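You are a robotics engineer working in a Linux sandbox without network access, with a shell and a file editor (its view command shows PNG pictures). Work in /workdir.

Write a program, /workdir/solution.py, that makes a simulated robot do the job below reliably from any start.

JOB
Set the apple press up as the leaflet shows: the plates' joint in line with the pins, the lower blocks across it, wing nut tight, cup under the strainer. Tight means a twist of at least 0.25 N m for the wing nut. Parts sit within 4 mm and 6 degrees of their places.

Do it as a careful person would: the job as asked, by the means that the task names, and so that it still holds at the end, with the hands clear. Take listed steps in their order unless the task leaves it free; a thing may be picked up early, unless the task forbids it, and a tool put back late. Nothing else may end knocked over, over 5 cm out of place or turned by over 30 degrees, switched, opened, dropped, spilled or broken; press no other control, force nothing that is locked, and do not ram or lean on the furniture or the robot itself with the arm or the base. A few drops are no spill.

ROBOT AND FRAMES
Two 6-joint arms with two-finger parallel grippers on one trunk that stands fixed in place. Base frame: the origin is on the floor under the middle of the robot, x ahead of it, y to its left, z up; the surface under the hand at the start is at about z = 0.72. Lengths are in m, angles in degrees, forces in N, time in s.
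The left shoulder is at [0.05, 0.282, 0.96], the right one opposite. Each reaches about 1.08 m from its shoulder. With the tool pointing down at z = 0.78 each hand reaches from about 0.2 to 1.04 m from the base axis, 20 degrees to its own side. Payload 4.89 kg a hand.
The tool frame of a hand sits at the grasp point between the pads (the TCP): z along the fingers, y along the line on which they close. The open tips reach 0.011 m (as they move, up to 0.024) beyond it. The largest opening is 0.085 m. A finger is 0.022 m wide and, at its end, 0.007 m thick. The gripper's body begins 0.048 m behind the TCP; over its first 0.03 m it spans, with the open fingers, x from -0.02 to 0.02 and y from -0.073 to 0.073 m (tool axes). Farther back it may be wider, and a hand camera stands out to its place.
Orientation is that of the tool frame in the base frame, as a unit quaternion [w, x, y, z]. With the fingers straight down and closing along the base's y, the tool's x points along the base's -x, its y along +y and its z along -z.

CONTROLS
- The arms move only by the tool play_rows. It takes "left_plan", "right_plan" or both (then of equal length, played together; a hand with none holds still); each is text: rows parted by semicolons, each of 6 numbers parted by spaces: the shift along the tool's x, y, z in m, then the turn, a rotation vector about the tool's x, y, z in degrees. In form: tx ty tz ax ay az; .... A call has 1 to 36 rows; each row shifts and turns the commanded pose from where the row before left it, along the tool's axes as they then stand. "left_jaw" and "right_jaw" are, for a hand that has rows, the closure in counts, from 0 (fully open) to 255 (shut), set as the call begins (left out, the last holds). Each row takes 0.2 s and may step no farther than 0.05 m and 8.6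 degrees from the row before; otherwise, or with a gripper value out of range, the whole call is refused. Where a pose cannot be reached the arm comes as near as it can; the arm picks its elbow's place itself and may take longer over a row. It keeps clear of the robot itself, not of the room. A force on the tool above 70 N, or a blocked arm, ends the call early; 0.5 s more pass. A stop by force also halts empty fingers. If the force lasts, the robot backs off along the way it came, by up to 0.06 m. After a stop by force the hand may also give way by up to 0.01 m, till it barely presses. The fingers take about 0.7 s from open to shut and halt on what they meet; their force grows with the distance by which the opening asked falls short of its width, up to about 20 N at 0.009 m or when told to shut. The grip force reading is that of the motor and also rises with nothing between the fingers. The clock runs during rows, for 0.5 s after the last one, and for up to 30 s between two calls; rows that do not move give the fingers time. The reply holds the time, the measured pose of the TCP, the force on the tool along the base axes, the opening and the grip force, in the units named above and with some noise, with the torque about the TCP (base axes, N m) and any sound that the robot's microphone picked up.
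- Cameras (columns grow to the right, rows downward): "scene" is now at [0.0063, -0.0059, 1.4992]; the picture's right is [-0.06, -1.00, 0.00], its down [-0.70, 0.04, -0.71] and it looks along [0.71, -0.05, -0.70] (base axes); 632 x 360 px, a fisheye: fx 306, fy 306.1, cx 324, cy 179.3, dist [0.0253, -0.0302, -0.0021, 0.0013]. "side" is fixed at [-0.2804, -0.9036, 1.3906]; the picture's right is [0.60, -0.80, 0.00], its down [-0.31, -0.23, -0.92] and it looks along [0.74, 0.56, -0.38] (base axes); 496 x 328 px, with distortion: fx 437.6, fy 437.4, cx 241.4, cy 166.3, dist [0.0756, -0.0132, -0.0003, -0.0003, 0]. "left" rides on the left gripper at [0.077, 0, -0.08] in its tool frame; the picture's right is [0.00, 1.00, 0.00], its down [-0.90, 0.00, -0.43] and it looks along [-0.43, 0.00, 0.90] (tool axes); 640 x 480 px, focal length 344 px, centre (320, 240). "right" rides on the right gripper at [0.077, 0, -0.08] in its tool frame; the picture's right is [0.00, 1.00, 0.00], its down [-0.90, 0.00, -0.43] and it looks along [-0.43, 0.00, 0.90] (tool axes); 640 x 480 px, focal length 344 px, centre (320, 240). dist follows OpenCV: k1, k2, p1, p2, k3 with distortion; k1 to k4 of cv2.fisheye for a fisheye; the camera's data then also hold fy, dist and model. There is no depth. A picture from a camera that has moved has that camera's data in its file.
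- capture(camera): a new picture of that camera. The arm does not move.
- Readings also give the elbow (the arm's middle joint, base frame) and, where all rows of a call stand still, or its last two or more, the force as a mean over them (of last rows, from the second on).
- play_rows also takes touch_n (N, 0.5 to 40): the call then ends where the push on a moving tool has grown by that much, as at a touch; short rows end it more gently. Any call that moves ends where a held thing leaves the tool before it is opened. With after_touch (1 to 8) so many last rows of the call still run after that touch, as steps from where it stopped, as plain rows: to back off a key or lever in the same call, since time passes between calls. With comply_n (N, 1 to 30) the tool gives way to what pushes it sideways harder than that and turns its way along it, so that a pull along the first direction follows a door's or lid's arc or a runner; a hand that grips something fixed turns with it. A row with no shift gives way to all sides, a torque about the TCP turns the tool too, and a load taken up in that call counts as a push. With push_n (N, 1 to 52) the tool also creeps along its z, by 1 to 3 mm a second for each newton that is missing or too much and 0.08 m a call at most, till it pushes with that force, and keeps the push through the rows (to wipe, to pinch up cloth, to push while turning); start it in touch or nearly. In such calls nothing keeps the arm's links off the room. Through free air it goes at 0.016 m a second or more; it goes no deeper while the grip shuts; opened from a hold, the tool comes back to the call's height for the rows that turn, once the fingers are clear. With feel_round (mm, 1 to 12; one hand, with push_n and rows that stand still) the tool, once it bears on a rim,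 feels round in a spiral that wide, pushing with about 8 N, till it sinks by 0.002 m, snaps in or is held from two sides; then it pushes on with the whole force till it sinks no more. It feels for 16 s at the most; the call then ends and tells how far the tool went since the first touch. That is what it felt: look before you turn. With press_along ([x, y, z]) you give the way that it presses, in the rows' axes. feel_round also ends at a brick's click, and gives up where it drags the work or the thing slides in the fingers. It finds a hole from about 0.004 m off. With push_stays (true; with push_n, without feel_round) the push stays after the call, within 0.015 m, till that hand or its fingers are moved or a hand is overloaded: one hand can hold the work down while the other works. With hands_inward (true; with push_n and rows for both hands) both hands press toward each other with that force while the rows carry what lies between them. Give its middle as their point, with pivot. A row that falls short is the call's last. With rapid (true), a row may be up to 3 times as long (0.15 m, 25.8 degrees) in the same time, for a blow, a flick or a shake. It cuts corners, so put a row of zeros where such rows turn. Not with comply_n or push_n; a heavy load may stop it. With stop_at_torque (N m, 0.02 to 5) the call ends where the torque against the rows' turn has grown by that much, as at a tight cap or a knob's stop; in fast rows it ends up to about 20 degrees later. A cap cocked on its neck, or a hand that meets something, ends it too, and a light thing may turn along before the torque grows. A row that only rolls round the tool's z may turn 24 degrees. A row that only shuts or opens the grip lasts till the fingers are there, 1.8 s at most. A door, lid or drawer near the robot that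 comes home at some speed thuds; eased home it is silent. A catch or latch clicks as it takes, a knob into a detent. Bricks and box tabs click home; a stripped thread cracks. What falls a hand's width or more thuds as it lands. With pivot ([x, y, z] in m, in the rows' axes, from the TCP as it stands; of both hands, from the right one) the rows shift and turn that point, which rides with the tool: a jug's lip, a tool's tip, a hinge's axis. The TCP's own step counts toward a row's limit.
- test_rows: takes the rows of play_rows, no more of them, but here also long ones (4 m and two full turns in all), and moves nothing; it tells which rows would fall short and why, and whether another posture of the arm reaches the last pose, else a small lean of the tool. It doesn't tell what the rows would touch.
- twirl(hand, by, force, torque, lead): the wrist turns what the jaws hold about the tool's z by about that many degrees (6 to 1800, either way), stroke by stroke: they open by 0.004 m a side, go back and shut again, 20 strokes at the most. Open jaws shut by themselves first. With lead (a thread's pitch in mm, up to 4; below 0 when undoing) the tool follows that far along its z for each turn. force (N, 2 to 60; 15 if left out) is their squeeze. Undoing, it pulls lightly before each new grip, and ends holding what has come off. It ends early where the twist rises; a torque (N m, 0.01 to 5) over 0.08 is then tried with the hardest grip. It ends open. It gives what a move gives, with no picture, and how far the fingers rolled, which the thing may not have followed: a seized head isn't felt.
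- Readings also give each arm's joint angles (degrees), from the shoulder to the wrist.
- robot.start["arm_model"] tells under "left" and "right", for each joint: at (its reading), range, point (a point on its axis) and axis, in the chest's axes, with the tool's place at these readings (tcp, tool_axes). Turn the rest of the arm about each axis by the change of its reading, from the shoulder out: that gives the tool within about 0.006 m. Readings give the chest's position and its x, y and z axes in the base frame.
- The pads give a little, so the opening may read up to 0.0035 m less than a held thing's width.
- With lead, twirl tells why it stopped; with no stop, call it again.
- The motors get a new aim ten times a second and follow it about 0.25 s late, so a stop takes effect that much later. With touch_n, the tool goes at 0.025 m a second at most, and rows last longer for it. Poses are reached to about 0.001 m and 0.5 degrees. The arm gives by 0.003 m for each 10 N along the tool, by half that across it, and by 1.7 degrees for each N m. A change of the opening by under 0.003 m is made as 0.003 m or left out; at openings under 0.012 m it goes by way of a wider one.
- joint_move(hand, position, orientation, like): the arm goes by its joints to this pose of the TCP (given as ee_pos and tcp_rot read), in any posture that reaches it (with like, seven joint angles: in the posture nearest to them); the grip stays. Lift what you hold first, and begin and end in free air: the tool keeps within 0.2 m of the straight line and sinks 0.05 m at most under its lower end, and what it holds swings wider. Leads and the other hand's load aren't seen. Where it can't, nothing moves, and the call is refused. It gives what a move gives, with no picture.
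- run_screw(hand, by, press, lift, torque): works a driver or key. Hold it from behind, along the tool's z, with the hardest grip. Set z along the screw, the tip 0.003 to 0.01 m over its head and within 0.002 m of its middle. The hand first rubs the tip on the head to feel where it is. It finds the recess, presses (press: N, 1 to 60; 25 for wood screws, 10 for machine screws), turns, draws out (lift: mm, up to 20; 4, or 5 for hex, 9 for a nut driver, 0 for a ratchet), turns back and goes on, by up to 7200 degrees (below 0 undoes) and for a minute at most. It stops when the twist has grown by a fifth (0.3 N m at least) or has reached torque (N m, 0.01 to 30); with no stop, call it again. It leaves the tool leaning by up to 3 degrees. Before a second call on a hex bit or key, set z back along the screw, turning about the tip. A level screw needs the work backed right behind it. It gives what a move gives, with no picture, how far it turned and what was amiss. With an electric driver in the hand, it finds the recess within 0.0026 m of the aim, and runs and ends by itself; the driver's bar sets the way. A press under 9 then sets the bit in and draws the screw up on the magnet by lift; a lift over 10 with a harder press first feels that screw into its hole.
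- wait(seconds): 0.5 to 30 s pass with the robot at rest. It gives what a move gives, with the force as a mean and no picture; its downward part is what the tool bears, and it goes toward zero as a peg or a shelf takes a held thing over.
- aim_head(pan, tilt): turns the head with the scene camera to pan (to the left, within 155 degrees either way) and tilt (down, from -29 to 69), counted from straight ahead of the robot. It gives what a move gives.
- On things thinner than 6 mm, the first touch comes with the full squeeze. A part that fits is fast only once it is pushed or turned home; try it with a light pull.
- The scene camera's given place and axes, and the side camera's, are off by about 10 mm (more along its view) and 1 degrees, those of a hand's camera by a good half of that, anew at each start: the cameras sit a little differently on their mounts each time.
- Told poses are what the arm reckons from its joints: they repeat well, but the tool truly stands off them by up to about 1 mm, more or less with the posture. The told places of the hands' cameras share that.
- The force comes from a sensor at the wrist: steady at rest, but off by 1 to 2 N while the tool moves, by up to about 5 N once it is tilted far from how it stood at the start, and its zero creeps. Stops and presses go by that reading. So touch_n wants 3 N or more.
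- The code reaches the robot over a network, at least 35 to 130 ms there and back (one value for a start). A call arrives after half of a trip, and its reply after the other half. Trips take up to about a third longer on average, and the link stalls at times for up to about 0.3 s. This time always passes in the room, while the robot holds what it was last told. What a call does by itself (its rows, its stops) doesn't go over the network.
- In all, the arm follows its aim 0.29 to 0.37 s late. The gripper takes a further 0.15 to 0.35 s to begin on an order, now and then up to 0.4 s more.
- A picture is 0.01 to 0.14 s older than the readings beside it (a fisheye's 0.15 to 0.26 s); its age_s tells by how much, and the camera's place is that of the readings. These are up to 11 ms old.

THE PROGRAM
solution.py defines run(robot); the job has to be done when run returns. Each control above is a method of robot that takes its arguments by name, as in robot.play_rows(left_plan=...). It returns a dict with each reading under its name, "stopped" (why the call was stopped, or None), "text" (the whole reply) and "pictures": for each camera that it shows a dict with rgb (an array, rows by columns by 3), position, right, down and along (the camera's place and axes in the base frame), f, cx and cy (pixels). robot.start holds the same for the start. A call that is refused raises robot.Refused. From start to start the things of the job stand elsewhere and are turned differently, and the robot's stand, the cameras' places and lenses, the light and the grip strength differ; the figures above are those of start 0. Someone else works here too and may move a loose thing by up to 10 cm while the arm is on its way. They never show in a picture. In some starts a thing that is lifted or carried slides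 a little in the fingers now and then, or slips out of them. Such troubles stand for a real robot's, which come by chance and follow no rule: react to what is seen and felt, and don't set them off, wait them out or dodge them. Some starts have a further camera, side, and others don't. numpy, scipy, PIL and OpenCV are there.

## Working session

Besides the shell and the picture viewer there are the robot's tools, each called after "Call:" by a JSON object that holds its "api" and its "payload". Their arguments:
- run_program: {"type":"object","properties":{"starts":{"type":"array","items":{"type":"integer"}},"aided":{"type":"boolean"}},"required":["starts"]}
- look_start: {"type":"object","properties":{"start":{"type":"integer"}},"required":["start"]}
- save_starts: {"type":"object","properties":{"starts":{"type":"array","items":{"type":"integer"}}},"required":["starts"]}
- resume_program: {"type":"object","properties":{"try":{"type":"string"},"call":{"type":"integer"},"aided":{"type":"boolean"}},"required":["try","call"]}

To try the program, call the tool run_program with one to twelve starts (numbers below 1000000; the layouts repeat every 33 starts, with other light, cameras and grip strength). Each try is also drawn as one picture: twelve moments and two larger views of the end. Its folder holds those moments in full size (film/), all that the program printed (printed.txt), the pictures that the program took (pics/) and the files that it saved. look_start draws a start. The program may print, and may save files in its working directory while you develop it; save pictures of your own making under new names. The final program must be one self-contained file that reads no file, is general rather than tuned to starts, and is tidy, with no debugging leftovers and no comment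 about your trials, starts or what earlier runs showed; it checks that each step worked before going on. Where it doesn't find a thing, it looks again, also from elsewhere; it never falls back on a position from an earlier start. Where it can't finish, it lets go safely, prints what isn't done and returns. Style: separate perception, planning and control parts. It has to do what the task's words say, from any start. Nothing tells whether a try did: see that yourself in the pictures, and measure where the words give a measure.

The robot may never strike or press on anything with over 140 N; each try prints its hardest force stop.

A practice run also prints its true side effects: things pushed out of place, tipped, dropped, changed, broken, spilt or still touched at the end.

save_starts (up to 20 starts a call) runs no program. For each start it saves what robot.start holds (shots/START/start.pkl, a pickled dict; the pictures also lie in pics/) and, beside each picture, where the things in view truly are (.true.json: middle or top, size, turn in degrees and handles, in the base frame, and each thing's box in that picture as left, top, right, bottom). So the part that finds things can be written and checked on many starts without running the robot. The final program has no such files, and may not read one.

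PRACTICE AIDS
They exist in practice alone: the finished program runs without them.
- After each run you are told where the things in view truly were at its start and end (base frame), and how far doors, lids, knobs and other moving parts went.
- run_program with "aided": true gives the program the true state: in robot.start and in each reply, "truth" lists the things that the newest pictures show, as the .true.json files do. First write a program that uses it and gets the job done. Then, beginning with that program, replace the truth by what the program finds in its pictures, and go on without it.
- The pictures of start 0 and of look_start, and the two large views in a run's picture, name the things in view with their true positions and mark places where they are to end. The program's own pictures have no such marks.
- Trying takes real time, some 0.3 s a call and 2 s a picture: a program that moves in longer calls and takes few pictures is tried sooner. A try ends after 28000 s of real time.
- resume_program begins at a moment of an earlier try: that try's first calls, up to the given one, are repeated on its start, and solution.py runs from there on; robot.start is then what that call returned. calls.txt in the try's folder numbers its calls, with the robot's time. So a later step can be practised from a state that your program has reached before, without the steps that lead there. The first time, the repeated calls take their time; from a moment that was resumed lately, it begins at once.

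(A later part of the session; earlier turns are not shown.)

```bash
cd /workdir; sed -n 80,200p runs/034_start77*/debug.txt; cat dev.py; ls runs/034_start77*
```

```text
[409]    lower the plate on a free spot True [-0.1  0.3 -0.6]
[413]    sits 0.85 [-0.  -0.1 -1.1] [-0.2 -0.   0.2] miss 0.3
[413] plan right the rear half plate 0.52 lean 0  [  40. -240.   -1.] [ -0.   0. -30.]
[425] Trying again: the plate was not in the fingers.
[431] search plate False [428, 431] [  42. -241.   -0.] [  0.   0. -30.]
[431] plan right the rear half plate 0.4 lean 0  [  42. -241.   -0.] [  0.   0. -30.]
[440] Trying again: the plate was not in the fingers.
[446] search plate False [443, 446] [  42. -241.   -0.] [  0.   0. -30.]
[446] plan right the rear half plate 0.4 lean 0  [  42. -241.   -0.] [  0.   0. -30.]
[458]    held 1 False 0.69 [-0.3 -0.9  5. ] [-0.8  0.1 -0.4]
[466]    lower the rear half plate False [33.8 -0.3 42.8]
[469]    held 1 False 0.69 [-0.3 -0.9  5. ] [-0.8  0.  -0.4]
[472]    anchor [-0.2  0.  -1.1] [0.  0.  0.1]
[473]    held 2 False 0.49 [-0.2 -1.   5.2] [-1.1  0.4 -0.3]
[480]    lower the rear half plate True [ 0.8 -0.7 -1.1]
[484]    sits 0.8 [ 0.   0.2 -0.7] [-0.1 -0.  -0. ] miss 0.19
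[484] plan right the right lower block 1.72 lean 20  [ 234. -174.    1.] [ 0.  0. 87.]
[496]    held 1 True 0.63 [-1.9 -0.1  3.9] [-0.  -0.2  0.2]
[501]    anchor [-0.5  0.  -0.4] [-0.   0.   0.1]
[502]    held 2 True 0.63 [-8.3  0.   4.4] [0.1 0.1 0. ]
[505]    held 1 True 0.65 [-3.8 -0.   5.1] [ 0.   0.5 -0.1]
[512]    lower the block on a free spot True [ 0.3 -0.7  1.3]
[516]    sits 0.9 [-0.3 -0.3 -0. ] [ 0.   0.1 -0.2] miss 0.09
[516] Trying again: the block has shifted too far in the fingers.
[516] plan right the right lower block 1.58 lean 20  [-140. -240.   -0.] [ -0.   0. 120.]
[530]    held 1 True 0.6 [-1.5 -0.   5. ] [ 0.1 -2.5  0.2]
[533]    anchor [-0.2  0.  -0.4] [0.  0.  0.1]
[534]    held 2 True 0.67 [-9.  -0.1  4.9] [ 0.  -0.8  0.3]
[537]    held 1 True 0.62 [-4.3  0.   5.9] [ 0.   0.1 -0.1]
[544]    lower the block on a free spot True [0.3 0.3 1. ]
[548]    sits 0.9 [0.4 0.1 0. ] [-0.   0.1  0.2] miss 0.11
[548] Trying again: the block has shifted too far in the fingers.
[548] plan right the right lower block 1.58 lean 20  [-140. -240.    0.] [ -0.   0. 120.]
[560]    held 1 True 0.59 [-3.3 -0.   4.7] [-0.  -0.4  0.4]
[563]    anchor [-0.1 -0.2 -0.6] [ 0.  -0.   0.1]
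[566]    held 2 True 0.66 [-9.4  0.   4.8] [-0.1 -0.9  0.2]
[569]    held 1 True 0.62 [-4.6  0.   5.7] [ 0.  -0.3  0. ]
[576]    lower the block on a free spot True [-0.1 -0.2  1. ]
[580]    sits 0.9 [-0.6 -0.1  0. ] [-0.   0.1 -0.1] miss 0.16
[580] Trying again: the block has shifted too far in the fingers.
[580] plan right the right lower block 1.58 lean 20  [-140. -240.    0.] [ -0.   0. 120.]
[592]    held 1 True 0.63 [-2.8 -0.1  4.6] [-0.  -0.3  0.2]
[598]    anchor [-0.7 -0.1 -0.5] [0.  0.1 0. ]
[600]    held 2 True 0.59 [-9.2 -0.1  4.7] [ 0.  -1.4  0.2]
[603]    held 1 True 0.61 [-4.6  0.   5.8] [ 0.   0.2 -0.1]
[610]    lower the block on a free spot True [0.1 0.1 1.1]
[614]    sits 0.9 [0.2 0.3 0.1] [ 0.   0.1 -0. ] miss 0.1
[614] Trying again: the block has shifted too far in the fingers.
[614] plan right the right lower block 1.58 lean 20  [-140. -240.    0.] [ -0.   0. 120.]
[626]    held 1 True 0.61 [-2.3 -0.1  4.6] [-0.  -0.5  0.2]
[631]    anchor [-0.7  0.2 -0.5] [0.  0.1 0.1]
[634]    held 2 True 0.66 [-8.3 -0.1  4.7] [-0.1 -1.1  0.2]
[637]    held 1 True 0.63 [-4.   0.   5.7] [ 0.   0.1 -0.1]
[644]    lower the block on a free spot True [-0.1  0.2  1.2]
[648]    sits 0.9 [-0.1  0.1  0. ] [ 0.   0.1 -0.1] miss 0.03
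[648] Trying again: the block has shifted too far in the fingers.
[648] plan right the right lower block 1.58 lean 20  [-140. -240.    0.] [ -0.   0. 120.]
[660]    held 1 True 0.6 [-2.6 -0.1  4.3] [ 0.  -0.   0.2]
[665]    anchor [-0.3  0.1 -0.4] [ 0.  -0.   0.1]
[666]    held 2 True 0.62 [-9.  -0.   4.6] [0.1 0.1 0.1]
[669]    held 1 True 0.6 [-4.2  0.   5.7] [ 0.   0.1 -0. ]
[676]    lower the block on a free spot True [0.2 0.2 1.4]
[680]    sits 0.9 [0.2 0.2 0. ] [0.  0.1 0. ] miss 0.06
[680] Trying again: the block has shifted too far in the fingers.
[680] plan right the right lower block 1.58 lean 20  [-140. -240.    0.] [ -0.   0. 120.]
[692]    held 1 True 0.61 [-1.7 -0.   4.8] [ 0.  -2.4  0.4]
[697]    anchor [-0.2 -0.  -0.4] [ 0.  -0.   0.1]
[698]    held 2 True 0.63 [-9.2  0.   4.9] [-0.   0.3  0.2]
[701]    held 1 True 0.6 [-4.   0.   5.6] [ 0.  -0.1  0. ]
[708]    lower the block on a free spot True [0.  0.1 1.1]
[712]    sits 0.91 [-0.3 -0.2  0.1] [ 0.   0.1 -0. ] miss 0.08
[712] Trying again: the block has shifted too far in the fingers.
[712] plan right the right lower block 1.58 lean 20  [-140. -240.    0.] [ -0.   0. 120.]
[724]    held 1 True 0.62 [-2.9 -0.   4.4] [-0.  -0.3  0.3]
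[729]    anchor [-0.5  0.1 -0.4] [ 0.  -0.   0.1]
[732]    held 2 True 0.61 [-9.1 -0.   4.6] [-0.1 -0.3  0.3]
[735]    held 1 True 0.62 [-4.3  0.   5.6] [-0.  -0.2 -0. ]
[742]    lower the block on a free spot True [0.4 0.  1.3]
[746]    sits 0.89 [ 0.2 -0.1  0. ] [-0.   0.1 -0.2] miss 0.06
[746] Trying again: the block has shifted too far in the fingers.
[746] wall 1934 cpu 214
import numpy; numpy.set_printoptions(suppress=True,linewidth=200)
import glob,pickle,sys,json,time
exec(''.join(open(f).read() for f in sorted(glob.glob('/workdir/src/*.py'))))
def loadv(run,n,hand,mount=np.eye(4),white=None,gap=.0852):
    d=pickle.load(open(f'/workdir/runs/{run}/{n}.pkl','rb'))
    return View(d['pic'],Lens(mount,white),d.get('gap',gap))
def overlay(view,traces,sc=2,crop=None,g=.7):
    im=(255*(view.rgb/255.)**g).astype(np.uint8)[:,:,::-1]
    im=cv2.resize(im,None,fx=sc,fy=sc,interpolation=cv2.INTER_CUBIC)
    P=[]
    for t in traces:
        if t.view is not view or not len(t.points): continue
        _,w=t.matches(np.zeros(len(t.points)),1.2)
        for p,ww,o in zip(t.pixels,w,t.outline):
            q=((p+.5)*sc-.5).round().astype(int); P.append(q)
            cv2.circle(im,tuple(map(int,q)),1,(0,255,0) if ww>.4 else ((255,0,255) if o else (255,255,0)),-1)
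    if crop is not None and (P or len(crop)==4):
        c=(np.min(P,0)+np.max(P,0))//2 if len(crop)==2 else np.array(crop[2:])*sc
        x=int(np.clip(c[0]-crop[0]//2,0,im.shape[1]-crop[0])); y=int(np.clip(c[1]-crop[1]//2,0,im.shape[0]-crop[1]))
        im=im[y:y+crop[1],x:x+crop[0]]
    return im[::-1,::-1]
def grid(ims,cols,out,sc=1):
    ims=list(ims)
    while len(ims)%cols: ims.append(ims[0]*0)
    g=np.vstack([np.hstack(ims[i:i+cols]) for i in range(0,len(ims),cols)])
    if sc!=1:g=cv2.resize(g,None,fx=sc,fy=sc,interpolation=cv2.INTER_CUBIC if sc>1 else cv2.INTER_AREA)
    cv2.imwrite(out,g)
def edge_report(views,stage,x,context=(),span=5,bi=None):
    """per-edge offsets (mm) that would suit the pictures: (level, z)"""
    rows={}
    for v in views:
        cam,bodies=stage(x,v); im=v.image
        others=[b for b in v.fingers() if not any(b[0] is s for s,_ in bodies)]
        for k,b in enumerate(bodies):
            if bi is not None and k not in bi: continue
            t=Trace(v,im,cam,b,[*bodies,*context,*others],span)
            if not len(t.points): continue
            M=inverse(cam)@b[1]
            for (si,ej) in set(map(tuple,t.source)):
                m=(t.source==(si,ej)).all(1); sol=b[0][si]; P=t.points
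                if isinstance(sol,Round):
                    d1=np.c_[unit(P[:,:2]-sol.at),np.zeros(len(P))]; d2=np.tile([0,0,1.],(len(P),1)); 
                    lab=f'r={length(P[m][0,:2]-sol.at)*1e3:.1f} z={P[m][0,2]*1e3:.1f}' if ej<len(sol.rims) else 'flank'
                    key=(si,lab)
                else:
                    e=sol.rims[ej]; tg=e[1][0]
                    d1=np.tile([tg[1],-tg[0],0] if abs(tg[2])<.5 else [1,0,0.],(len(P),1)); d2=np.tile([0,0,1.] if abs(tg[2])<.5 else [0,1.,0],(len(P),1))
                    key=(si,f'{(e[0].mean(0)*1e3).round(1)}'+(' vert' if abs(tg[2])>.5 else ''))
                J=np.array([((v.pixels(carry(M,P+1e-3*d))-t.pixels)*t.normals).sum(1) for d in (d1,d2)]).T
                rows.setdefault(key,[]).append((J[m],t.steps[m],t.strengths[m]))
    for key in sorted(rows):
        J,S,W=(np.vstack(c) for c in zip(*rows[key])); d=np.zeros(2)
        if len(J)<12: continue
        for w in np.geomspace(span/2,.7,12):
            L=W*np.exp(-.5*((S-(J@d)[:,None])/w)**2); b=L.argmax(1); i=np.arange(len(J)); wt=L[i,b]
            H=(J.T*wt)@J+np.eye(2)*.5; d=np.linalg.solve(H,(J.T*wt)@S[i,b])
        print(int(key[0]),key[1],'n',len(J),'d',d.round(2),'sd',np.sqrt(np.diag(np.linalg.inv(H))).round(2),'sup',wt.mean().round(2))
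KIND={'basket pin':'pin','half plate':'plate','oak block':'block','iron pressure disc':'disc','brass washer':'washer','little strainer':'strainer','green enamel cup':'cup','wing nut':'nut','pin holder':'holder','leaflet':'leaflet'}
def true_pose(t):
    k=KIND[t['name']]; T=upright(*t['centre'][:2],t['foot_top_z'][0],t['yaw'])
    return k,(T@upright(0,-.0325) if k=='plate' else T)
def truth_of(s):
    T={}
    for f in glob.glob(f'/workdir/shots/{s}/pics/*.true.json'):
        for t in json.load(open(f))['things']: T[(t['name'],tuple(t['centre']))]=t
    return [true_pose(t) for t in T.values()]
def startv(s,h):
    d=pickle.load(open(f'/workdir/shots/{s}/start.pkl','rb')); return View(d['pictures'][h],Lens(),d.get(h+'_finger_gap'))
class Diverged(BaseException): pass
def load_log(run):
    d=sorted(glob.glob(f'/workdir/runs/{run}*'))[0]
    return pickle.load(open(d+'/log.pkl','rb'))
def thaw(r):
    r=dict(r); r['pictures']={c:{**p,'rgb':cv2.imdecode(p['rgb'],1)} for c,p in r['pictures'].items()}; return r
class Replay:
    class Refused(Exception): pass
    def __init__(s,run,until=None):
        s.log=load_log(run); s.i=0; s.start=thaw(s.log[0][2]); s.until=until or len(s.log)
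    def __getattr__(s,name):
        def call(**a):
            s.i+=1
            if s.i>=s.until: raise Diverged('end')
            n,args,r=s.log[s.i]
            if n!=name: raise Diverged(f'{s.i}: {name} instead of {n}')
            if 'refused' in r: raise s.Refused(r['refused'])
            return thaw(r)
        return call
def log_views(log,lenses=None):
    """(index, view, truth) of all hand pictures"""
    lenses=lenses or {h:Lens() for h in ('left','right','scene')}; last=log[0][2]; out=[]
    for i,(n,a,r) in enumerate(log):
        if n=='capture':
            h=a['camera']; v=View(thaw(r)['pictures'][h],lenses[h],last.get(h+'_finger_gap')); v.hand=h; v.index=i; v.truth=r.get('truth'); out.append(v)
        elif 'refused' not in r: last=r
    return out,lenses
class Fake:
    """a robot without a world, to try plans"""
    class Refused(Exception): pass
    def __init__(s,st):
        s.start=pickle.load(open(f'/workdir/shots/{st}/start.pkl','rb')); s.r=dict(s.start); s.rows=0; s.calls=0
    def play_rows(s,**a):
        s.r=dict(s.r); s.calls+=1
        for h in ('left','right'):
            if h+'_plan' in a:
                T=pose(s.r[h+'_ee_pos'],Rotation.from_quat(np.roll(s.r[h+'_tcp_rot'],-1)).as_matrix())
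                for row in a[h+'_plan'].split(';'):
                    v=np.array(row.split(),float); assert length(v[:3])<=.05 and length(v[3:])<=8.6; T=T@pose(v[:3],v[3:]); s.rows+=1
                s.r[h+'_ee_pos']=T[:3,3]; s.r[h+'_tcp_rot']=np.roll(Rotation.from_matrix(T[:3,:3]).as_quat(),1)
                if h+'_jaw' in a: s.r[h+'_finger_gap']=.085-a[h+'_jaw']*.000333
        return s.r
    def wait(s,**a): return s.r
    def capture(s,camera): return s.start
def true_parts(views):
    """latest truth of each thing over views"""
    T={}
    for v in views:
        for t in v.truth or []:
            if t['name'] in KIND: T[(t['name'],tuple(np.round(t['centre'],3)))]=t
    return [true_pose(t) for t in T.values()]
def err_of(kind,at,truth):
    c=[T for k,T in truth if k==kind]
    if not c: return None
    T=min(c,key=lambda T:length(T[:3,3]-at[:3,3]))
    return np.r_[(at[:3,3]-T[:3,3])*1e3,wrapped(yaw_of(at)-yaw_of(T),PERIODS[kind]) if kind in PERIODS else 0]
def stock_offline(run,until=None):
    """redo take_stock's perception on the logged views"""
    L=load_log(run)[:until]; V,lenses=log_views(L); 
    _,press=find_press([View(thaw(L[0][2])['pictures']['scene'],lenses['scene'])]); sc=Scene(press)
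    hands=list(dict.fromkeys(v.hand for v in V if v.hand!='scene')); views=[]
    for i,h in enumerate(hands):
        own=[v for v in V if v.hand==h]
        class A: lens=lenses[h]; hand=h
        class S: scene=sc
        p=Scout.calibrate(S,A,own)
        if i: lenses[h].drift=sc.press@inverse(p); print('drift',((p[:3,3]-sc.press[:3,3])*1e3).round(2),round(yaw_of(lenses[h].drift),2))
        else: sc.press=p
        views+=own
    return sc,views,[v for v in V if v.hand=='scene'],true_parts(V)
def crop_at(view,point,traces=(),half=40,sc=4):
    p=view.pixels(carry(inverse(view.camera),point))
    return overlay(view,traces,sc,(2*half*sc,2*half*sc,int(p[0]),int(p[1])))
def show_fit(views,kind,at,context=(),half=40,sc=4):
    out=[]
    for v in views:
        b=(SHAPES[kind],at); t=Trace(v,v.image,v.camera,b,[b,*context,*v.fingers()],2.5)
        out.append(crop_at(v,carry(at,middle_of(SHAPES[kind])),[t],half,sc))
    return out
def calibrated_views(run):
    L=load_log(run)
    import io,contextlib
    n=int([l for l in open(sorted(glob.glob(f'/workdir/runs/{run}*'))[0]+'/printed.txt') if l.split()[1:2] in(['left'],['right'])][1].split()[0][1:-1])+1
    with contextlib.redirect_stdout(io.StringIO()): sc,views,ov,truth=stock_offline(run,n)
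    V,_=log_views(L,{**{v.hand:v.lens for v in views},'scene':ov[0].lens})
    return sc,{v.index:v for v in V},L
class Run:
    def __init__(s,run):
        s.dir=sorted(glob.glob(f'/workdir/runs/{run}*'))[0]; s.name=s.dir.split('/')[-1]; s.log=pickle.load(open(s.dir+'/log.pkl','rb'))
        d=pickle.load(open(s.dir+'/events.pkl','rb')); s.events,s.press,s.leaflet=d['events'],d['press'],d['leaflet']
        s.lenses={h:Lens(*v) for h,v in d['lenses'].items()}; s.lenses['scene']=Lens()
    def view(s,i):
        n,a,r=s.log[i]; h=a['camera']; last=next(x[2] for x in s.log[i::-1] if x[0]!='capture' and 'refused' not in x[2])
        v=View(thaw(r)['pictures'][h],s.lenses[h],last.get(h+'_finger_gap')); v.hand,v.index,v.truth=h,i,r.get('truth'); return v
    def scene(s,parts):
        S=Scene(s.press); S.leaflet=s.leaflet; seats={x.name:x for st in STEPS for x in st}
        for p,(k,at,last,seat) in zip(S.parts,parts): p.kind,p.at,p.last,p.seat=k,at,last,seats.get(seat)
        return S
    def of(s,what): return [e for e in s.events if e['what']==what]
NAME={v:k for k,v in KIND.items()}
def true_near(view,kind,point):
    c=[t for t in view.truth or [] if t['name']==NAME[kind]]
    return min(c,key=lambda t:length(np.array(t['centre'])-point)) if c else None
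def planner_at(R,parts,call):
    class Rb: start=R.log[0][2]; Refused=Exception
    link=Link(Rb); link.reading=next(x[2] for x in R.log[call::-1] if x[0]!='capture' and 'refused' not in x[2])
    for a in link.arms: a.lens=R.lenses[a.hand]; a.aim=a.tool
    S=R.scene(parts); return S,Planner(S,link.arms),link.arms
def load_items(name='items'):
    items=pickle.load(open(f'/workdir/tmp/{name}.pkl','rb')); seats={x.name:x for st in STEPS for x in st}
    for it in items:
        v=it['view']=View(it['pic'],Lens(*it['lens']),it['gap']); v.truth,v.hand=it['truth'],it['hand']
        S=it['scene']=Scene(it['press']); S.leaflet=it['leaflet']
        for p,(k,at,last,seat) in zip(S.parts,it['parts']): p.at,p.last,p.seat=at,last,seats.get(seat)
    return items
calls.txt
debug.txt
events.pkl
film
film.png
log.pkl
pics
printed.txt
solution.py
```

```bash
cd /workdir; cat src/a_geometry.py src/b_models.py src/c_edges.py
```

```text
"""Sets up the apple press with two arms.

Sections: geometry, models of the things, perception, planning, control, the job.
Lengths are in metres, angles in degrees, poses are 4x4 matrices in the base frame.
"""
import itertools
from contextlib import suppress
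from dataclasses import dataclass, field, replace
from functools import cache, cached_property

import cv2
import numpy as np
from scipy.ndimage import distance_transform_edt
from scipy.spatial.transform import Rotation

# =============================================================================
# Geometry
# =============================================================================


def turn(vector):
    """The rotation matrix of a rotation vector in degrees."""
    return cv2.Rodrigues(np.radians(np.asarray(vector, float)))[0]


def turn_of(matrix):
    """The rotation vector, in degrees, of a rotation matrix or a pose."""
    return Rotation.from_matrix(matrix[:3, :3]).as_rotvec(degrees=True)


def pose(place=(0, 0, 0), rotation=(0, 0, 0)):
    """A pose from a place and a rotation matrix or rotation vector."""
    result = np.eye(4)
    result[:3, :3] = rotation if np.ndim(rotation) == 2 else turn(rotation)
    result[:3, 3] = place
    return result


def upright(x=0.0, y=0.0, z=0.0, yaw=0.0):
    return pose((x, y, z), (0, 0, yaw))


def inverse(a):
    return pose(-a[:3, :3].T @ a[:3, 3], a[:3, :3].T)


def carry(a, points):
    """Points of frame a, told in the frame in which a is given."""
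    return np.asarray(points, float) @ a[:3, :3].T + a[:3, 3]


def shifted(a, x=0.0, y=0.0, z=0.0):
    """Pose a, moved along the base axes."""
    return pose(a[:3, 3] + (x, y, z), a[:3, :3])


def at_height(a, z):
    return shifted(a, z=z - a[2, 3])


def yaw_of(a):
    return float(np.degrees(np.arctan2(a[1, 0], a[0, 0])))


def lean_of(a):
    """The angle between the z axis of a pose and the vertical."""
    return float(np.degrees(np.arccos(np.clip(a[2, 2], -1, 1))))


def wrapped(angle, period=360.0):
    return (angle + period / 2) % period - period / 2


def heading(angle):
    return np.stack([np.cos(np.radians(angle)), np.sin(np.radians(angle))], -1)


def bearing(vector):
    return np.degrees(np.arctan2(vector[..., 1], vector[..., 0]))


def length(vector):
    return float(np.linalg.norm(vector))


def unit(vectors):
    return vectors / np.maximum(np.linalg.norm(vectors, axis=-1, keepdims=True), 1e-12)


def apart(a, b):
    """The level distance between two poses."""
    return length(a[:2, 3] - b[:2, 3])


def blend(a, b, share):
    return pose(a[:3, 3] + share * (b[:3, 3] - a[:3, 3]),
                a[:3, :3] @ turn(share * turn_of(inverse(a) @ b)))


def line_edge(a, b, spacing):
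    """Sample points and tangents of a straight edge."""
    a, b = np.asarray(a, float), np.asarray(b, float)
    count = max(1, round(length(b - a) / spacing))
    shares = (np.arange(count)[:, None] + 0.5) / count
    return a + shares * (b - a), np.tile(unit(b - a), (count, 1))


def circle_edge(at, radius, z, spacing):
    count = max(16, round(2 * np.pi * radius / spacing))
    angle = np.arange(count) * 2 * np.pi / count
    cos, sin, zero = np.cos(angle), np.sin(angle), np.zeros(count)
    return np.c_[at[0] + radius * cos, at[1] + radius * sin, zero + z], np.c_[-sin, cos, zero]


def slab_span(start, step, low, high):
    """Where rays are between two values of one coordinate."""
    step = np.where(np.abs(step) < 1e-9, 1e-9, step)
    a, b = (low - start) / step, (high - start) / step
    return np.minimum(a, b), np.maximum(a, b)


def circle_span(start, rays, radius):
    """Where rays are inside an endless upright cylinder."""
    a = np.maximum(rays[:, 0] ** 2 + rays[:, 1] ** 2, 1e-12)
    b = rays[:, :2] @ start
    square = b * b - a * (start @ start - radius ** 2)
    root = np.sqrt(np.maximum(square, 0))
    return np.where(square > 0, (-b - root) / a, np.inf), np.where(square > 0, (root - b) / a, -np.inf)


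def polygon_span(start, rays, corners):
    """Where rays are inside an endless upright prism on a convex, anticlockwise polygon."""
    sides = np.roll(corners, -1, 0) - corners
    normals = np.c_[sides[:, 1], -sides[:, 0]]
    rate = rays[:, :2] @ normals.T
    rate = np.where(np.abs(rate) < 1e-14, 1e-14, rate)
    reach = ((corners - start) * normals).sum(1) / rate
    return np.where(rate < 0, reach, -np.inf).max(1), np.where(rate > 0, reach, np.inf).min(1)


def first_hit(outer, slab, hollow=None):
    enter, leave = np.maximum(outer[0], slab[0]), np.minimum(outer[1], slab[1])
    if hollow is not None:
        enter = np.where((enter >= hollow[0]) & (enter <= hollow[1]), hollow[1], enter)
    return np.where((enter < leave) & (enter > 0), enter, np.inf)


def extruded_distance(level, z, low, high):
    rise = np.maximum(low - z, z - high)
    return np.hypot(np.maximum(level, 0), np.maximum(rise, 0)) + np.minimum(np.maximum(level, rise), 0)


class Round:
    """An upright cylinder, with a bore if hole is given. A spacing of 0 hides its edges from fits.

    Only a roomy bore counts as free space. A seamless one shows its flanks but no rims.
    """

    def __init__(self, paint, radius, low, high, hole=0.0, at=(0, 0), spacing=0.003, roomy=False, seamless=False):
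        self.paint, self.radius, self.low, self.high, self.hole = paint, radius, low, high, hole
        self.at, self.spacing, self.roomy = np.array(at, float), spacing, roomy
        self.hull = self.at + radius * heading(np.arange(0, 360, 22.5))
        self.rims = [circle_edge(at, r, z, spacing) for r in (radius, hole) for z in (high, low)
                     if r and spacing and not seamless and (z == high or high - low > 0.001)]

    def edges(self, eye):
        toward = eye[:2] - self.at
        if not self.spacing or self.high - self.low < 0.004 or length(toward) <= self.radius:
            return self.rims
        spread = np.degrees(np.arccos(self.radius / length(toward)))
        flanks = [self.at + self.radius * heading(bearing(toward) + s * spread) for s in (1, -1)]
        return self.rims + [line_edge((*p, self.low), (*p, self.high), self.spacing) for p in flanks]

    def hit(self, eye, rays):
        start = eye[:2] - self.at
        return first_hit(circle_span(start, rays, self.radius - 5e-5),
                         slab_span(eye[2], rays[:, 2], self.low, self.high),
                         circle_span(start, rays, self.hole) if self.hole else None)

    def distance(self, points):
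        out = np.hypot(points[:, 0] - self.at[0], points[:, 1] - self.at[1])
        level = np.maximum(out - self.radius, self.hole - out) if self.roomy else out - self.radius
        return extruded_distance(level, points[:, 2], self.low, self.high)


class Prism:
    """An upright prism on an anticlockwise polygon; notch is a convex cut out of its hull."""

    def __init__(self, paint, corners, low, high, notch=None, spacing=0.003):
        self.paint, self.low, self.high = paint, low, high
        self.corners = np.array(corners, float)
        self.hull = self.corners[cv2.convexHull(self.corners.astype(np.float32), returnPoints=False)[:, 0]]
        self.notch = None if notch is None else np.array(notch, float)
        self.rims = []
        if spacing:
            before, after = np.roll(self.corners, 1, 0), np.roll(self.corners, -1, 0)
            for a, b, c in zip(before, self.corners, after):
                self.rims += [line_edge((*b, z), (*c, z), spacing) for z in (high, low)]
                if unit(b - a) @ unit(c - b) < 0.7:
                    self.rims.append(line_edge((*b, low), (*b, high), spacing))

    def edges(self, eye):
        return self.rims

    def hit(self, eye, rays):
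        return first_hit(polygon_span(eye[:2], rays, self.hull),
                         slab_span(eye[2], rays[:, 2], self.low, self.high),
                         None if self.notch is None else polygon_span(eye[:2], rays, self.notch))

    def distance(self, points):
        sides = np.roll(self.hull, -1, 0) - self.hull
        normals = unit(np.c_[sides[:, 1], -sides[:, 0]])
        level = (points[:, :2] @ normals.T - (self.hull * normals).sum(1)).max(1)
        return extruded_distance(level, points[:, 2], self.low, self.high)


def rectangle(x0, x1, y0, y1):
    return [(x0, y0), (x1, y0), (x1, y1), (x0, y1)]


def box(paint, x, y, z, spacing=0.003):
    return Prism(paint, rectangle(*x, *y), *z, spacing=spacing)


def corners_of(shape):
    """Points on the upper and lower rims of all solids of a shape."""
    return np.vstack([np.c_[solid.hull, np.full(len(solid.hull), z)] for solid in shape for z in (solid.low, solid.high)])


def outline_of(shape):
    """The corners of a shape, and points along its straight edges and up its long shafts."""
    edges = [points[::3] for solid in shape if isinstance(solid, Prism) for points, _ in solid.rims]
    shafts = [(*corner, z) for solid in shape if solid.high - solid.low > 0.04
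              for corner in solid.hull[::4] for z in np.arange(solid.low, solid.high, 0.006)]
    return np.vstack([corners_of(shape), *edges, *shafts])


def middle_of(shape):
    corners = corners_of(shape)
    return (corners.min(0) + corners.max(0)) / 2


def distance_to(body, points):
    shape, at = body
    local = carry(inverse(at), points)
    return np.min([solid.distance(local) for solid in shape], axis=0)


def lattice(*axes):
    return np.array(list(itertools.product(*axes)), float)


# =============================================================================
# Models of the things, each in its own frame with z = 0 at its foot
# =============================================================================

PAINTS = {  # colours as shares of the table's; None where they cannot be foretold
    "table": (1.0, 1.0, 1.0), "red": (0.67, 0.22, 0.2), "iron": (0.17, 0.17, 0.18),
    "oak": (0.67, 0.49, 0.33), "stave": (0.67, 0.49, 0.33), "beech": (0.78, 0.61, 0.39), "walnut": (0.42, 0.3, 0.22),
    "green": (0.42, 0.58, 0.46), "pulp": (0.72, 0.54, 0.26),
    "ink": (0.3, 0.22, 0.15), "pad": (0.55, 0.56, 0.62), "rubber": (0.2, 0.2, 0.2),
    "brass": None, "steel": None, "mesh": None, "enamel": None, "paper": None, "print": None, "unknown": None,
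}

LUG_OFFSET, RING_OFFSET, SCREW_TOP, THREAD_PITCH = 0.086, 0.143, 0.2485, 0.002
BOARD = [box("stave", (-0.110, 0.200), (-0.105, 0.105), (0, 0.010), 0.006),
         Round("ink", 0.0328, 0.010, 0.0105, 0.0312, (RING_OFFSET, 0), 0.005)]
FRAME = [
    *[Round("red", 0.009, 0.010, 0.087, at=0.096 * heading(a), spacing=0) for a in (60, 180, 300)],
    Round("red", 0.104, 0.0885, 0.1015, 0.100, spacing=0.006),
    Round("red", 0.101, 0.0865, 0.0905, spacing=0),
    box("red", (0.100, 0.120), (-0.013, 0.013), (0.0765, 0.0985), 0),
    Round("red", 0.024, 0.0755, 0.0805, 0.018, (RING_OFFSET, 0)),
    Round("stave", 0.0754, 0.0905, 0.1645, 0.067, spacing=0, roomy=True),
    Round("iron", 0.077, 0.1445, 0.1565, 0.0754, spacing=0.006, roomy=True),
    Round("iron", 0.077, 0.1055, 0.1175, 0.0754, spacing=0.006),
    Round("pulp", 0.067, 0.0905, 0.145, spacing=0),
    Round("steel", 0.0078, 0.145, 0.2435, spacing=0.004),
    Round("steel", 0.005, 0.2435, SCREW_TOP, spacing=0),
    *[Round("iron", 0.0073, z, z + 0.012, 0.004, (s * LUG_OFFSET, 0), 0.002, roomy=True)
      for s in (1, -1) for z in (0.1055, 0.1445)],
]
PRESS = BOARD + FRAME  # on the screw's axis, x toward the ring

STAND = [Prism("paper", [(-0.097, 0), (0.097, 0), (0.06, 0.268), (0.057, 0.268)], -0.216, 0.216, spacing=0)]
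DRAWINGS = [box("print", (x0 / 1000, x1 / 1000), (y0 / 1000, y1 / 1000), (0, 0.002), 0) for x0, x1, y0, y1 in (
    (-195, -115, 200, 255), (-85, -20, 200, 240), (15, 80, 200, 245), (120, 190, 190, 240),
    (-185, -120, 100, 150), (-85, -20, 100, 145), (20, 85, 100, 130), (125, 185, 100, 145),
    (-203, -125, 10, 70), (-100, -35, 15, 65), (20, 85, 20, 75), (108, 200, 15, 77))]


def leaflet_bodies(at):
    """The leaflet on its stand: x along its lower edge, y away from the reader."""
    return [(STAND, at @ pose(rotation=np.array([[0, 0, 1.0], [1, 0, 0], [0, 1, 0]]))),
            (DRAWINGS, at @ pose((0, -0.097, 0), (60, 0, 0)))]


KNOB_OFFSET = 0.038
HALF_DISC = [0.064 * heading(a) for a in np.linspace(0.9, 179.1, 25)]
SHAPES = {
    "pin": [Round("brass", 0.0069, 0.0517, 0.0656, spacing=0.0015), Round("steel", 0.003, 0.0012, 0.0515, spacing=0.002)],
    "holder": [box("walnut", (-0.045, 0.045), (-0.020, 0.020), (0, 0.034))],
    "plate": [Prism("beech", [*HALF_DISC, (-0.010, 0.001), (-0.010, 0.010), (0.010, 0.010), (0.010, 0.001)],
                    0, 0.014, rectangle(-0.010, 0.010, -0.010, 0.010)),
              Round("walnut", 0.007, 0.014, 0.0316, at=(0, KNOB_OFFSET), spacing=0.002)],
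    "block": [box("oak", (-0.0447, 0.0447), (-0.0107, 0.0107), (0, 0.0217))],
    "disc": [Round("iron", 0.045, 0, 0.006, 0.009), Round("iron", 0.019, 0.006, 0.018, 0.009, spacing=0.002)],
    "washer": [Round("brass", 0.017, 0, 0.0089, 0.0088, spacing=0.0015)],
    "nut": [Round("red", 0.016, 0, 0.024, 0.0075, spacing=0.002),
            box("red", (0.015, 0.0395), (-0.004, 0.004), (0.0085, 0.029), 0.002),
            box("red", (-0.0395, -0.015), (-0.004, 0.004), (0.0085, 0.029), 0.002)],
    "strainer": [Round("mesh", 0.0165, 0.02, 0.0208, spacing=0.002), Round("steel", 0.0215, 0.0122, 0.021, 0.0165),
                 Round("mesh", 0.0135, 0, 0.02, spacing=0.004)],
    "cup": [Round("green", 0.0273, 0.0474, 0.0483, 0.0256, spacing=0.002),
            *[Round("enamel", 0.0245 + 0.07 * z, z, z + 0.009, 0.0232 + 0.07 * z, seamless=True)
              for z in np.arange(0.0024, 0.04, 0.009)],
            Round("enamel", 0.024, 0.0005, 0.0009)],
}
COUNTS = {"holder": 1, "plate": 2, "block": 4, "disc": 1, "nut": 1, "cup": 1, "washer": 1, "pin": 2, "strainer": 1}
PERIODS = {"holder": 180, "plate": 360, "block": 180, "nut": 180}  # the turn after which a thing looks the same


@dataclass(eq=False)
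class Rest:
    """A way in which a thing rests on a level surface."""
    at: np.ndarray
    period: float  # the turn after which it looks the same; 0 for any
    paint: str  # what tells it from above

    @classmethod
    def tipped(cls, kind, rotation, period=360, paint=None):
        """The rest of a thing that is so turned, with its middle over the origin."""
        shape, at = SHAPES[kind], pose(rotation=rotation)
        x, y, _ = carry(at, middle_of(shape))
        return cls(shifted(at, -x, -y, -carry(at, corners_of(shape))[:, 2].min()), period, paint or shape[0].paint)


UPRIGHT = {kind: Rest(upright(z=0.004 if kind == "pin" else 0), PERIODS.get(kind, 0), shape[0].paint)
           for kind, shape in SHAPES.items()}
OVERTURNED = {  # how else a thing may rest after a fall
    "pin": [Rest.tipped("pin", (0, 85, 0))],
    "block": [Rest.tipped("block", (0, 90, 0), 90)],
    "nut": [*(Rest.tipped("nut", turn((90, 0, 0)) @ turn((0, 0, roll))) for roll in (18, -18)),
            Rest.tipped("nut", (152, 0, 0)), Rest.tipped("nut", (180, 0, 0), 180)],
    "strainer": [Rest.tipped("strainer", (0, 57, 0)), Rest.tipped("strainer", (0, 180, 0), 0)],
    "cup": [Rest.tipped("cup", (0, 85.5, 0), paint="enamel"), Rest.tipped("cup", (0, 180, 0), 0, "enamel")],
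}

WIDEST = 0.085  # the largest opening of a hand


def tip_reach(gap):
    """How far the finger tips stand out beyond the TCP at an opening."""
    return float(np.sqrt(0.05715 ** 2 - (gap / 2 - 0.0051) ** 2) - 0.0322)


PAD_FACE = [(-0.011, -0.0375), (0.011, -0.0375), (0.011, -0.003), (0.009, 0), (-0.009, 0), (-0.011, -0.003)]
PAD = [Prism("rubber", PAD_FACE, 0, 0.0015, spacing=0.002), Prism("pad", PAD_FACE, 0.0015, 0.007, spacing=0.002)]
FINGER_BACK = [box("unknown", (-0.008, 0.008), (-0.040, -0.004), (0.007, 0.017), 0),
               box("unknown", (-0.016, 0.016), (-0.070, -0.036), (0.003, 0.022), 0),
               box("unknown", (-0.022, 0.022), (-0.110, -0.046), (0.018, 0.060), 0),
               box("unknown", (-0.022, 0.022), (-0.110, -0.060), (-0.012, 0.018), 0)]


def finger_poses(tool, gap):
    """The frames of both fingers: at the tip, y along the finger, z outward from the pad's face."""
    return [tool @ pose((0, s * (gap / 2 + 0.0003), tip_reach(gap)), np.array([[-s, 0, 0], [0, 0, s], [0, 1, 0]], float))
            for s in (1, -1)]


def finger_bodies(tool, gap):
    return [(shape, at) for at in finger_poses(tool, gap) for shape in (PAD, FINGER_BACK)]


# =============================================================================
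# Perception: fitting models to the edges in a picture
# =============================================================================

CAMERA_IN_TOOL = pose((0.077, 0, -0.08), np.array([[0, -0.90229, -0.43113], [1, 0, 0], [0, -0.43113, 0.90229]]))
PAINT_NAMES = list(PAINTS)
PAINT_COLOURS = np.array([PAINTS[name] or (np.nan,) * 3 for name in PAINT_NAMES])
UNKNOWN = PAINT_NAMES.index("unknown")


def mount_pose(values):
    """A camera's offset from its told place, from millimetres and degrees."""
    return pose(np.asarray(values[:3]) / 1000, values[3:6])


@dataclass
class Lens:
    """What has been learnt about a camera."""
    mount: np.ndarray = field(default_factory=lambda: np.eye(4))  # its offset from its told place
    drift: np.ndarray = field(default_factory=lambda: np.eye(4))  # takes its arm's reckoning to that of the other arm
    white: np.ndarray = None  # the table's colour in its pictures


class View:
    """A picture with its camera. gap is the opening of the hand that carries the camera, if one does."""

    def __init__(self, picture, lens, gap=None):
        self.lens, self.gap = lens, gap
        axes = Rotation.from_matrix(np.c_[picture["right"], picture["down"], picture["along"]]).as_matrix()
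        self.given = pose(picture["position"], axes)
        self.focal, self.middle = picture["f"], np.array([picture["cx"], picture["cy"]]) - 0.5
        self.rgb = picture["rgb"]
        if picture.get("model") == "fisheye":
            fisheye = self.matrix
            self.middle = np.array([450.0, 250.0])
            self.rgb = cv2.fisheye.undistortImage(self.rgb, fisheye, np.array(picture["dist"]), Knew=self.matrix,
                                                  new_size=(900, 500))
        self.size = np.array(self.rgb.shape[1::-1])

    @property
    def told(self):
        return self.lens.drift @ self.given

    @property
    def tool(self):
        return self.told @ inverse(CAMERA_IN_TOOL)

    @property
    def camera(self):
        return self.told @ self.lens.mount

    @property
    def matrix(self):
        return np.array([[self.focal, 0, self.middle[0]], [0, self.focal, self.middle[1]], [0, 0, 1.0]])

    @property
    def image(self):
        """The colours as shares of the table's."""
        white = table_colour(self.rgb) if self.lens.white is None else self.lens.white
        return cv2.GaussianBlur(self.rgb.astype(np.float32), (0, 0), 0.6) / white.astype(np.float32)

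    def pixels(self, points):
        """Pixels of points that are given in the camera's frame."""
        return self.focal * points[..., :2] / np.maximum(points[..., 2:], 1e-3) + self.middle

    def rays(self, pixels, camera):
        flat = (pixels - self.middle) / self.focal
        return unit(np.c_[flat, np.ones(len(flat))]) @ camera[:3, :3].T

    def fingers(self):
        return [] if self.gap is None else finger_bodies(self.tool, self.gap)

    def clear(self, bodies):
        """A mask of the picture: 1 away from its border, the fingers and the bodies."""
        columns, rows = self.size // 4
        pixels = np.stack(np.meshgrid(np.arange(columns), np.arange(rows)), -1).reshape(-1, 2) * 4 + 1.5
        depth, _ = cast(self.camera[:3, 3], self.rays(pixels, self.camera), [*self.fingers(), *bodies])
        free = np.isinf(depth).reshape(rows, columns) & self.rgb[:4 * rows:4, :4 * columns:4].any(2)
        free = cv2.erode(free.astype(np.float32), np.ones((3, 3)), borderValue=0)
        return cv2.resize(free, tuple(map(int, self.size)))


def table_colour(rgb):
    """The commonest light colour of a picture."""
    pixels = rgb[::4, ::4].reshape(-1, 3).astype(float)
    lightness = pixels.min(1)
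    return np.median(pixels[lightness >= np.percentile(lightness, 70)], axis=0)


def cast(eye, rays, bodies):
    """Distance and paint of what rays meet first among bodies, each a shape and a pose."""
    depth, paint = np.full(len(rays), np.inf), np.zeros(len(rays), int)
    for shape, at in bodies:
        local_eye, local_rays = carry(inverse(at), eye), rays @ at[:3, :3]
        for solid in shape:
            reach = solid.hit(local_eye, local_rays)
            nearer = reach < depth
            depth[nearer], paint[nearer] = reach[nearer], PAINT_NAMES.index(solid.paint)
    return depth, paint


def sample(image, pixels):
    pixels = pixels.astype(np.float32)
    return cv2.remap(image, pixels[..., 0], pixels[..., 1], cv2.INTER_LINEAR, borderMode=cv2.BORDER_REPLICATE)


class Trace:
    """The visible edge points of one body in one view, and the steps in colour found across them."""

    def __init__(self, view, image, camera, body, bodies, span):
        shape, at = body
        eye = camera[:3, 3]
        edges = [(*edge, k, j) for k, solid in enumerate(shape)
                 for j, edge in enumerate(solid.edges(carry(inverse(at), eye)))]
        points, tangents = (np.vstack([edge[i] for edge in edges]) for i in (0, 1))
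        source = np.vstack([np.tile(edge[2:], (len(edge[0]), 1)) for edge in edges])
        seen = carry(inverse(camera) @ at, points)
        pixels = view.pixels(seen)
        along = view.pixels(carry(inverse(camera) @ at, points + 0.001 * tangents)) - pixels
        rays = carry(at, points) - eye
        reach = np.linalg.norm(rays, axis=1)
        keep = (seen[:, 2] > 0.03) & (pixels > 4).all(1) & (pixels < view.size - 5).all(1)
        keep &= np.linalg.norm(along, axis=1) * reach > 0.0002 * view.focal
        keep[keep] = cast(eye, unit(rays[keep]), bodies)[0] > reach[keep] - 0.0008
        along = unit(along[keep])
        normals = np.c_[-along[:, 1], along[:, 0]]
        ahead, behind = (cast(eye, view.rays(pixels[keep] + s * normals, camera), bodies)[1] for s in (0.8, -0.8))
        clear = (ahead != UNKNOWN) & (behind != UNKNOWN)
        keep[keep] = clear
        self.view, self.points, self.source, self.pixels = view, points[keep], source[keep], pixels[keep]
        self.normals = normals[clear]
        self.contrast = (PAINT_COLOURS[ahead] - PAINT_COLOURS[behind])[clear]
        self.outline = (ahead != behind)[clear]
        self.offsets = np.arange(-span - 1, span + 1.01, 0.5)
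        self.steps = self.strengths = np.zeros((len(self.points), 1))
        if len(self.points):
            self.search(image, along[clear])

    def search(self, image, along):
        """Notes place and strength of every step in colour of the expected kind across each point."""
        grid = self.pixels[:, None] + self.offsets[None, :, None] * self.normals[:, None]
        profile = sum(sample(image, grid + s * along[:, None]) for s in (-1.2, 0, 1.2)) / 3
        light = np.clip(profile.mean(2).max(1), 0.5, 1)
        slope = (profile[:, 2:] - profile[:, :-2]) / light[:, None, None]
        known = np.nan_to_num(np.linalg.norm(self.contrast, axis=1)) > 0.2
        signed = np.einsum("nsc,nc->ns", slope, unit(np.nan_to_num(self.contrast)))
        response = np.where(known[:, None], signed, np.linalg.norm(slope, axis=2))
        left, mid, right = response[:, :-2], response[:, 1:-1], response[:, 2:]
        peak = (mid > left) & (mid >= right) & (mid > 0.015)
        self.steps = self.offsets[2:-2] + 0.25 * (left - right) / np.minimum(left - 2 * mid + right, -1e-9) * peak
        strength = np.where(peak, mid, 0)
        self.strengths = strength ** 2 / (strength ** 2 + 0.07 ** 2) * np.where(self.outline, 1, 0.5)[:, None]

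    def moved(self, body_in_camera):
        """How far each point has moved across its edge, in pixels."""
        return ((self.view.pixels(carry(body_in_camera, self.points)) - self.pixels) * self.normals).sum(1)

    def matches(self, moved, width):
        """The likeliest step for each point, and its weight."""
        likely = self.strengths * np.exp(-0.5 * ((self.steps - moved[:, None]) / width) ** 2)
        best = likely.argmax(1)[:, None]
        return np.take_along_axis(self.steps, best, 1)[:, 0], np.take_along_axis(likely, best, 1)[:, 0]


@dataclass
class Fit:
    values: np.ndarray
    support: float  # how much of the visible outline lies on edges of the picture, 0 to 1
    points: int  # how many outline points were visible
    traces: list


def fit_edges(views, stage, start, spread, spans, context=()):
    """Finds the values for which stage(values, view), a camera pose and bodies, agrees best with the views.

    spread tells how far each value may lie from start; spans are the search widths in pixels, round by round.
    """
    start, spread = np.array(start, float), np.array(spread, float)
    values, images = start.copy(), [view.image for view in views]

    def motions(trial):
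        staged = [stage(trial, view) for view in views]
        placed = [inverse(camera) @ at for camera, bodies in staged for _, at in bodies]
        return [trace.moved(at) for trace, at in zip(traces, placed)]

    def matched(moved, width):
        pairs = [trace.matches(part, width) for trace, part in zip(traces, moved)]
        return (np.concatenate(column) for column in zip(*pairs))

    for span in spans:
        traces = []
        for view, image in zip(views, images):
            camera, bodies = stage(values, view)
            others = [body for body in view.fingers() if not any(body[0] is shape for shape, _ in bodies)]
            traces += [Trace(view, image, camera, body, [*bodies, *context, *others], span) for body in bodies]
        cuts = np.cumsum([len(trace.points) for trace in traces])[:-1]
        slopes = np.array([np.concatenate(motions(values + 0.01 * step)) / 0.01 for step in np.diag(spread)]).T
        change = np.zeros(len(values))
        for width in np.geomspace(span / 2, max(span / 5, 0.7), 8):
            targets, weights = matched(np.split(slopes @ change, cuts), width)
            weighted = slopes.T * weights / max(1.5, width ** 2)
            change = np.linalg.solve(weighted @ slopes + np.eye(len(values)),
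                                     weighted @ targets - (values - start) / spread)
        values = values + change * spread
    _, weights = matched(motions(values), 1.2)
    outline = np.concatenate([trace.outline for trace in traces])
    return Fit(values, float(weights[outline].sum() / max(outline.sum(), 1)), int(outline.sum()), traces)
```

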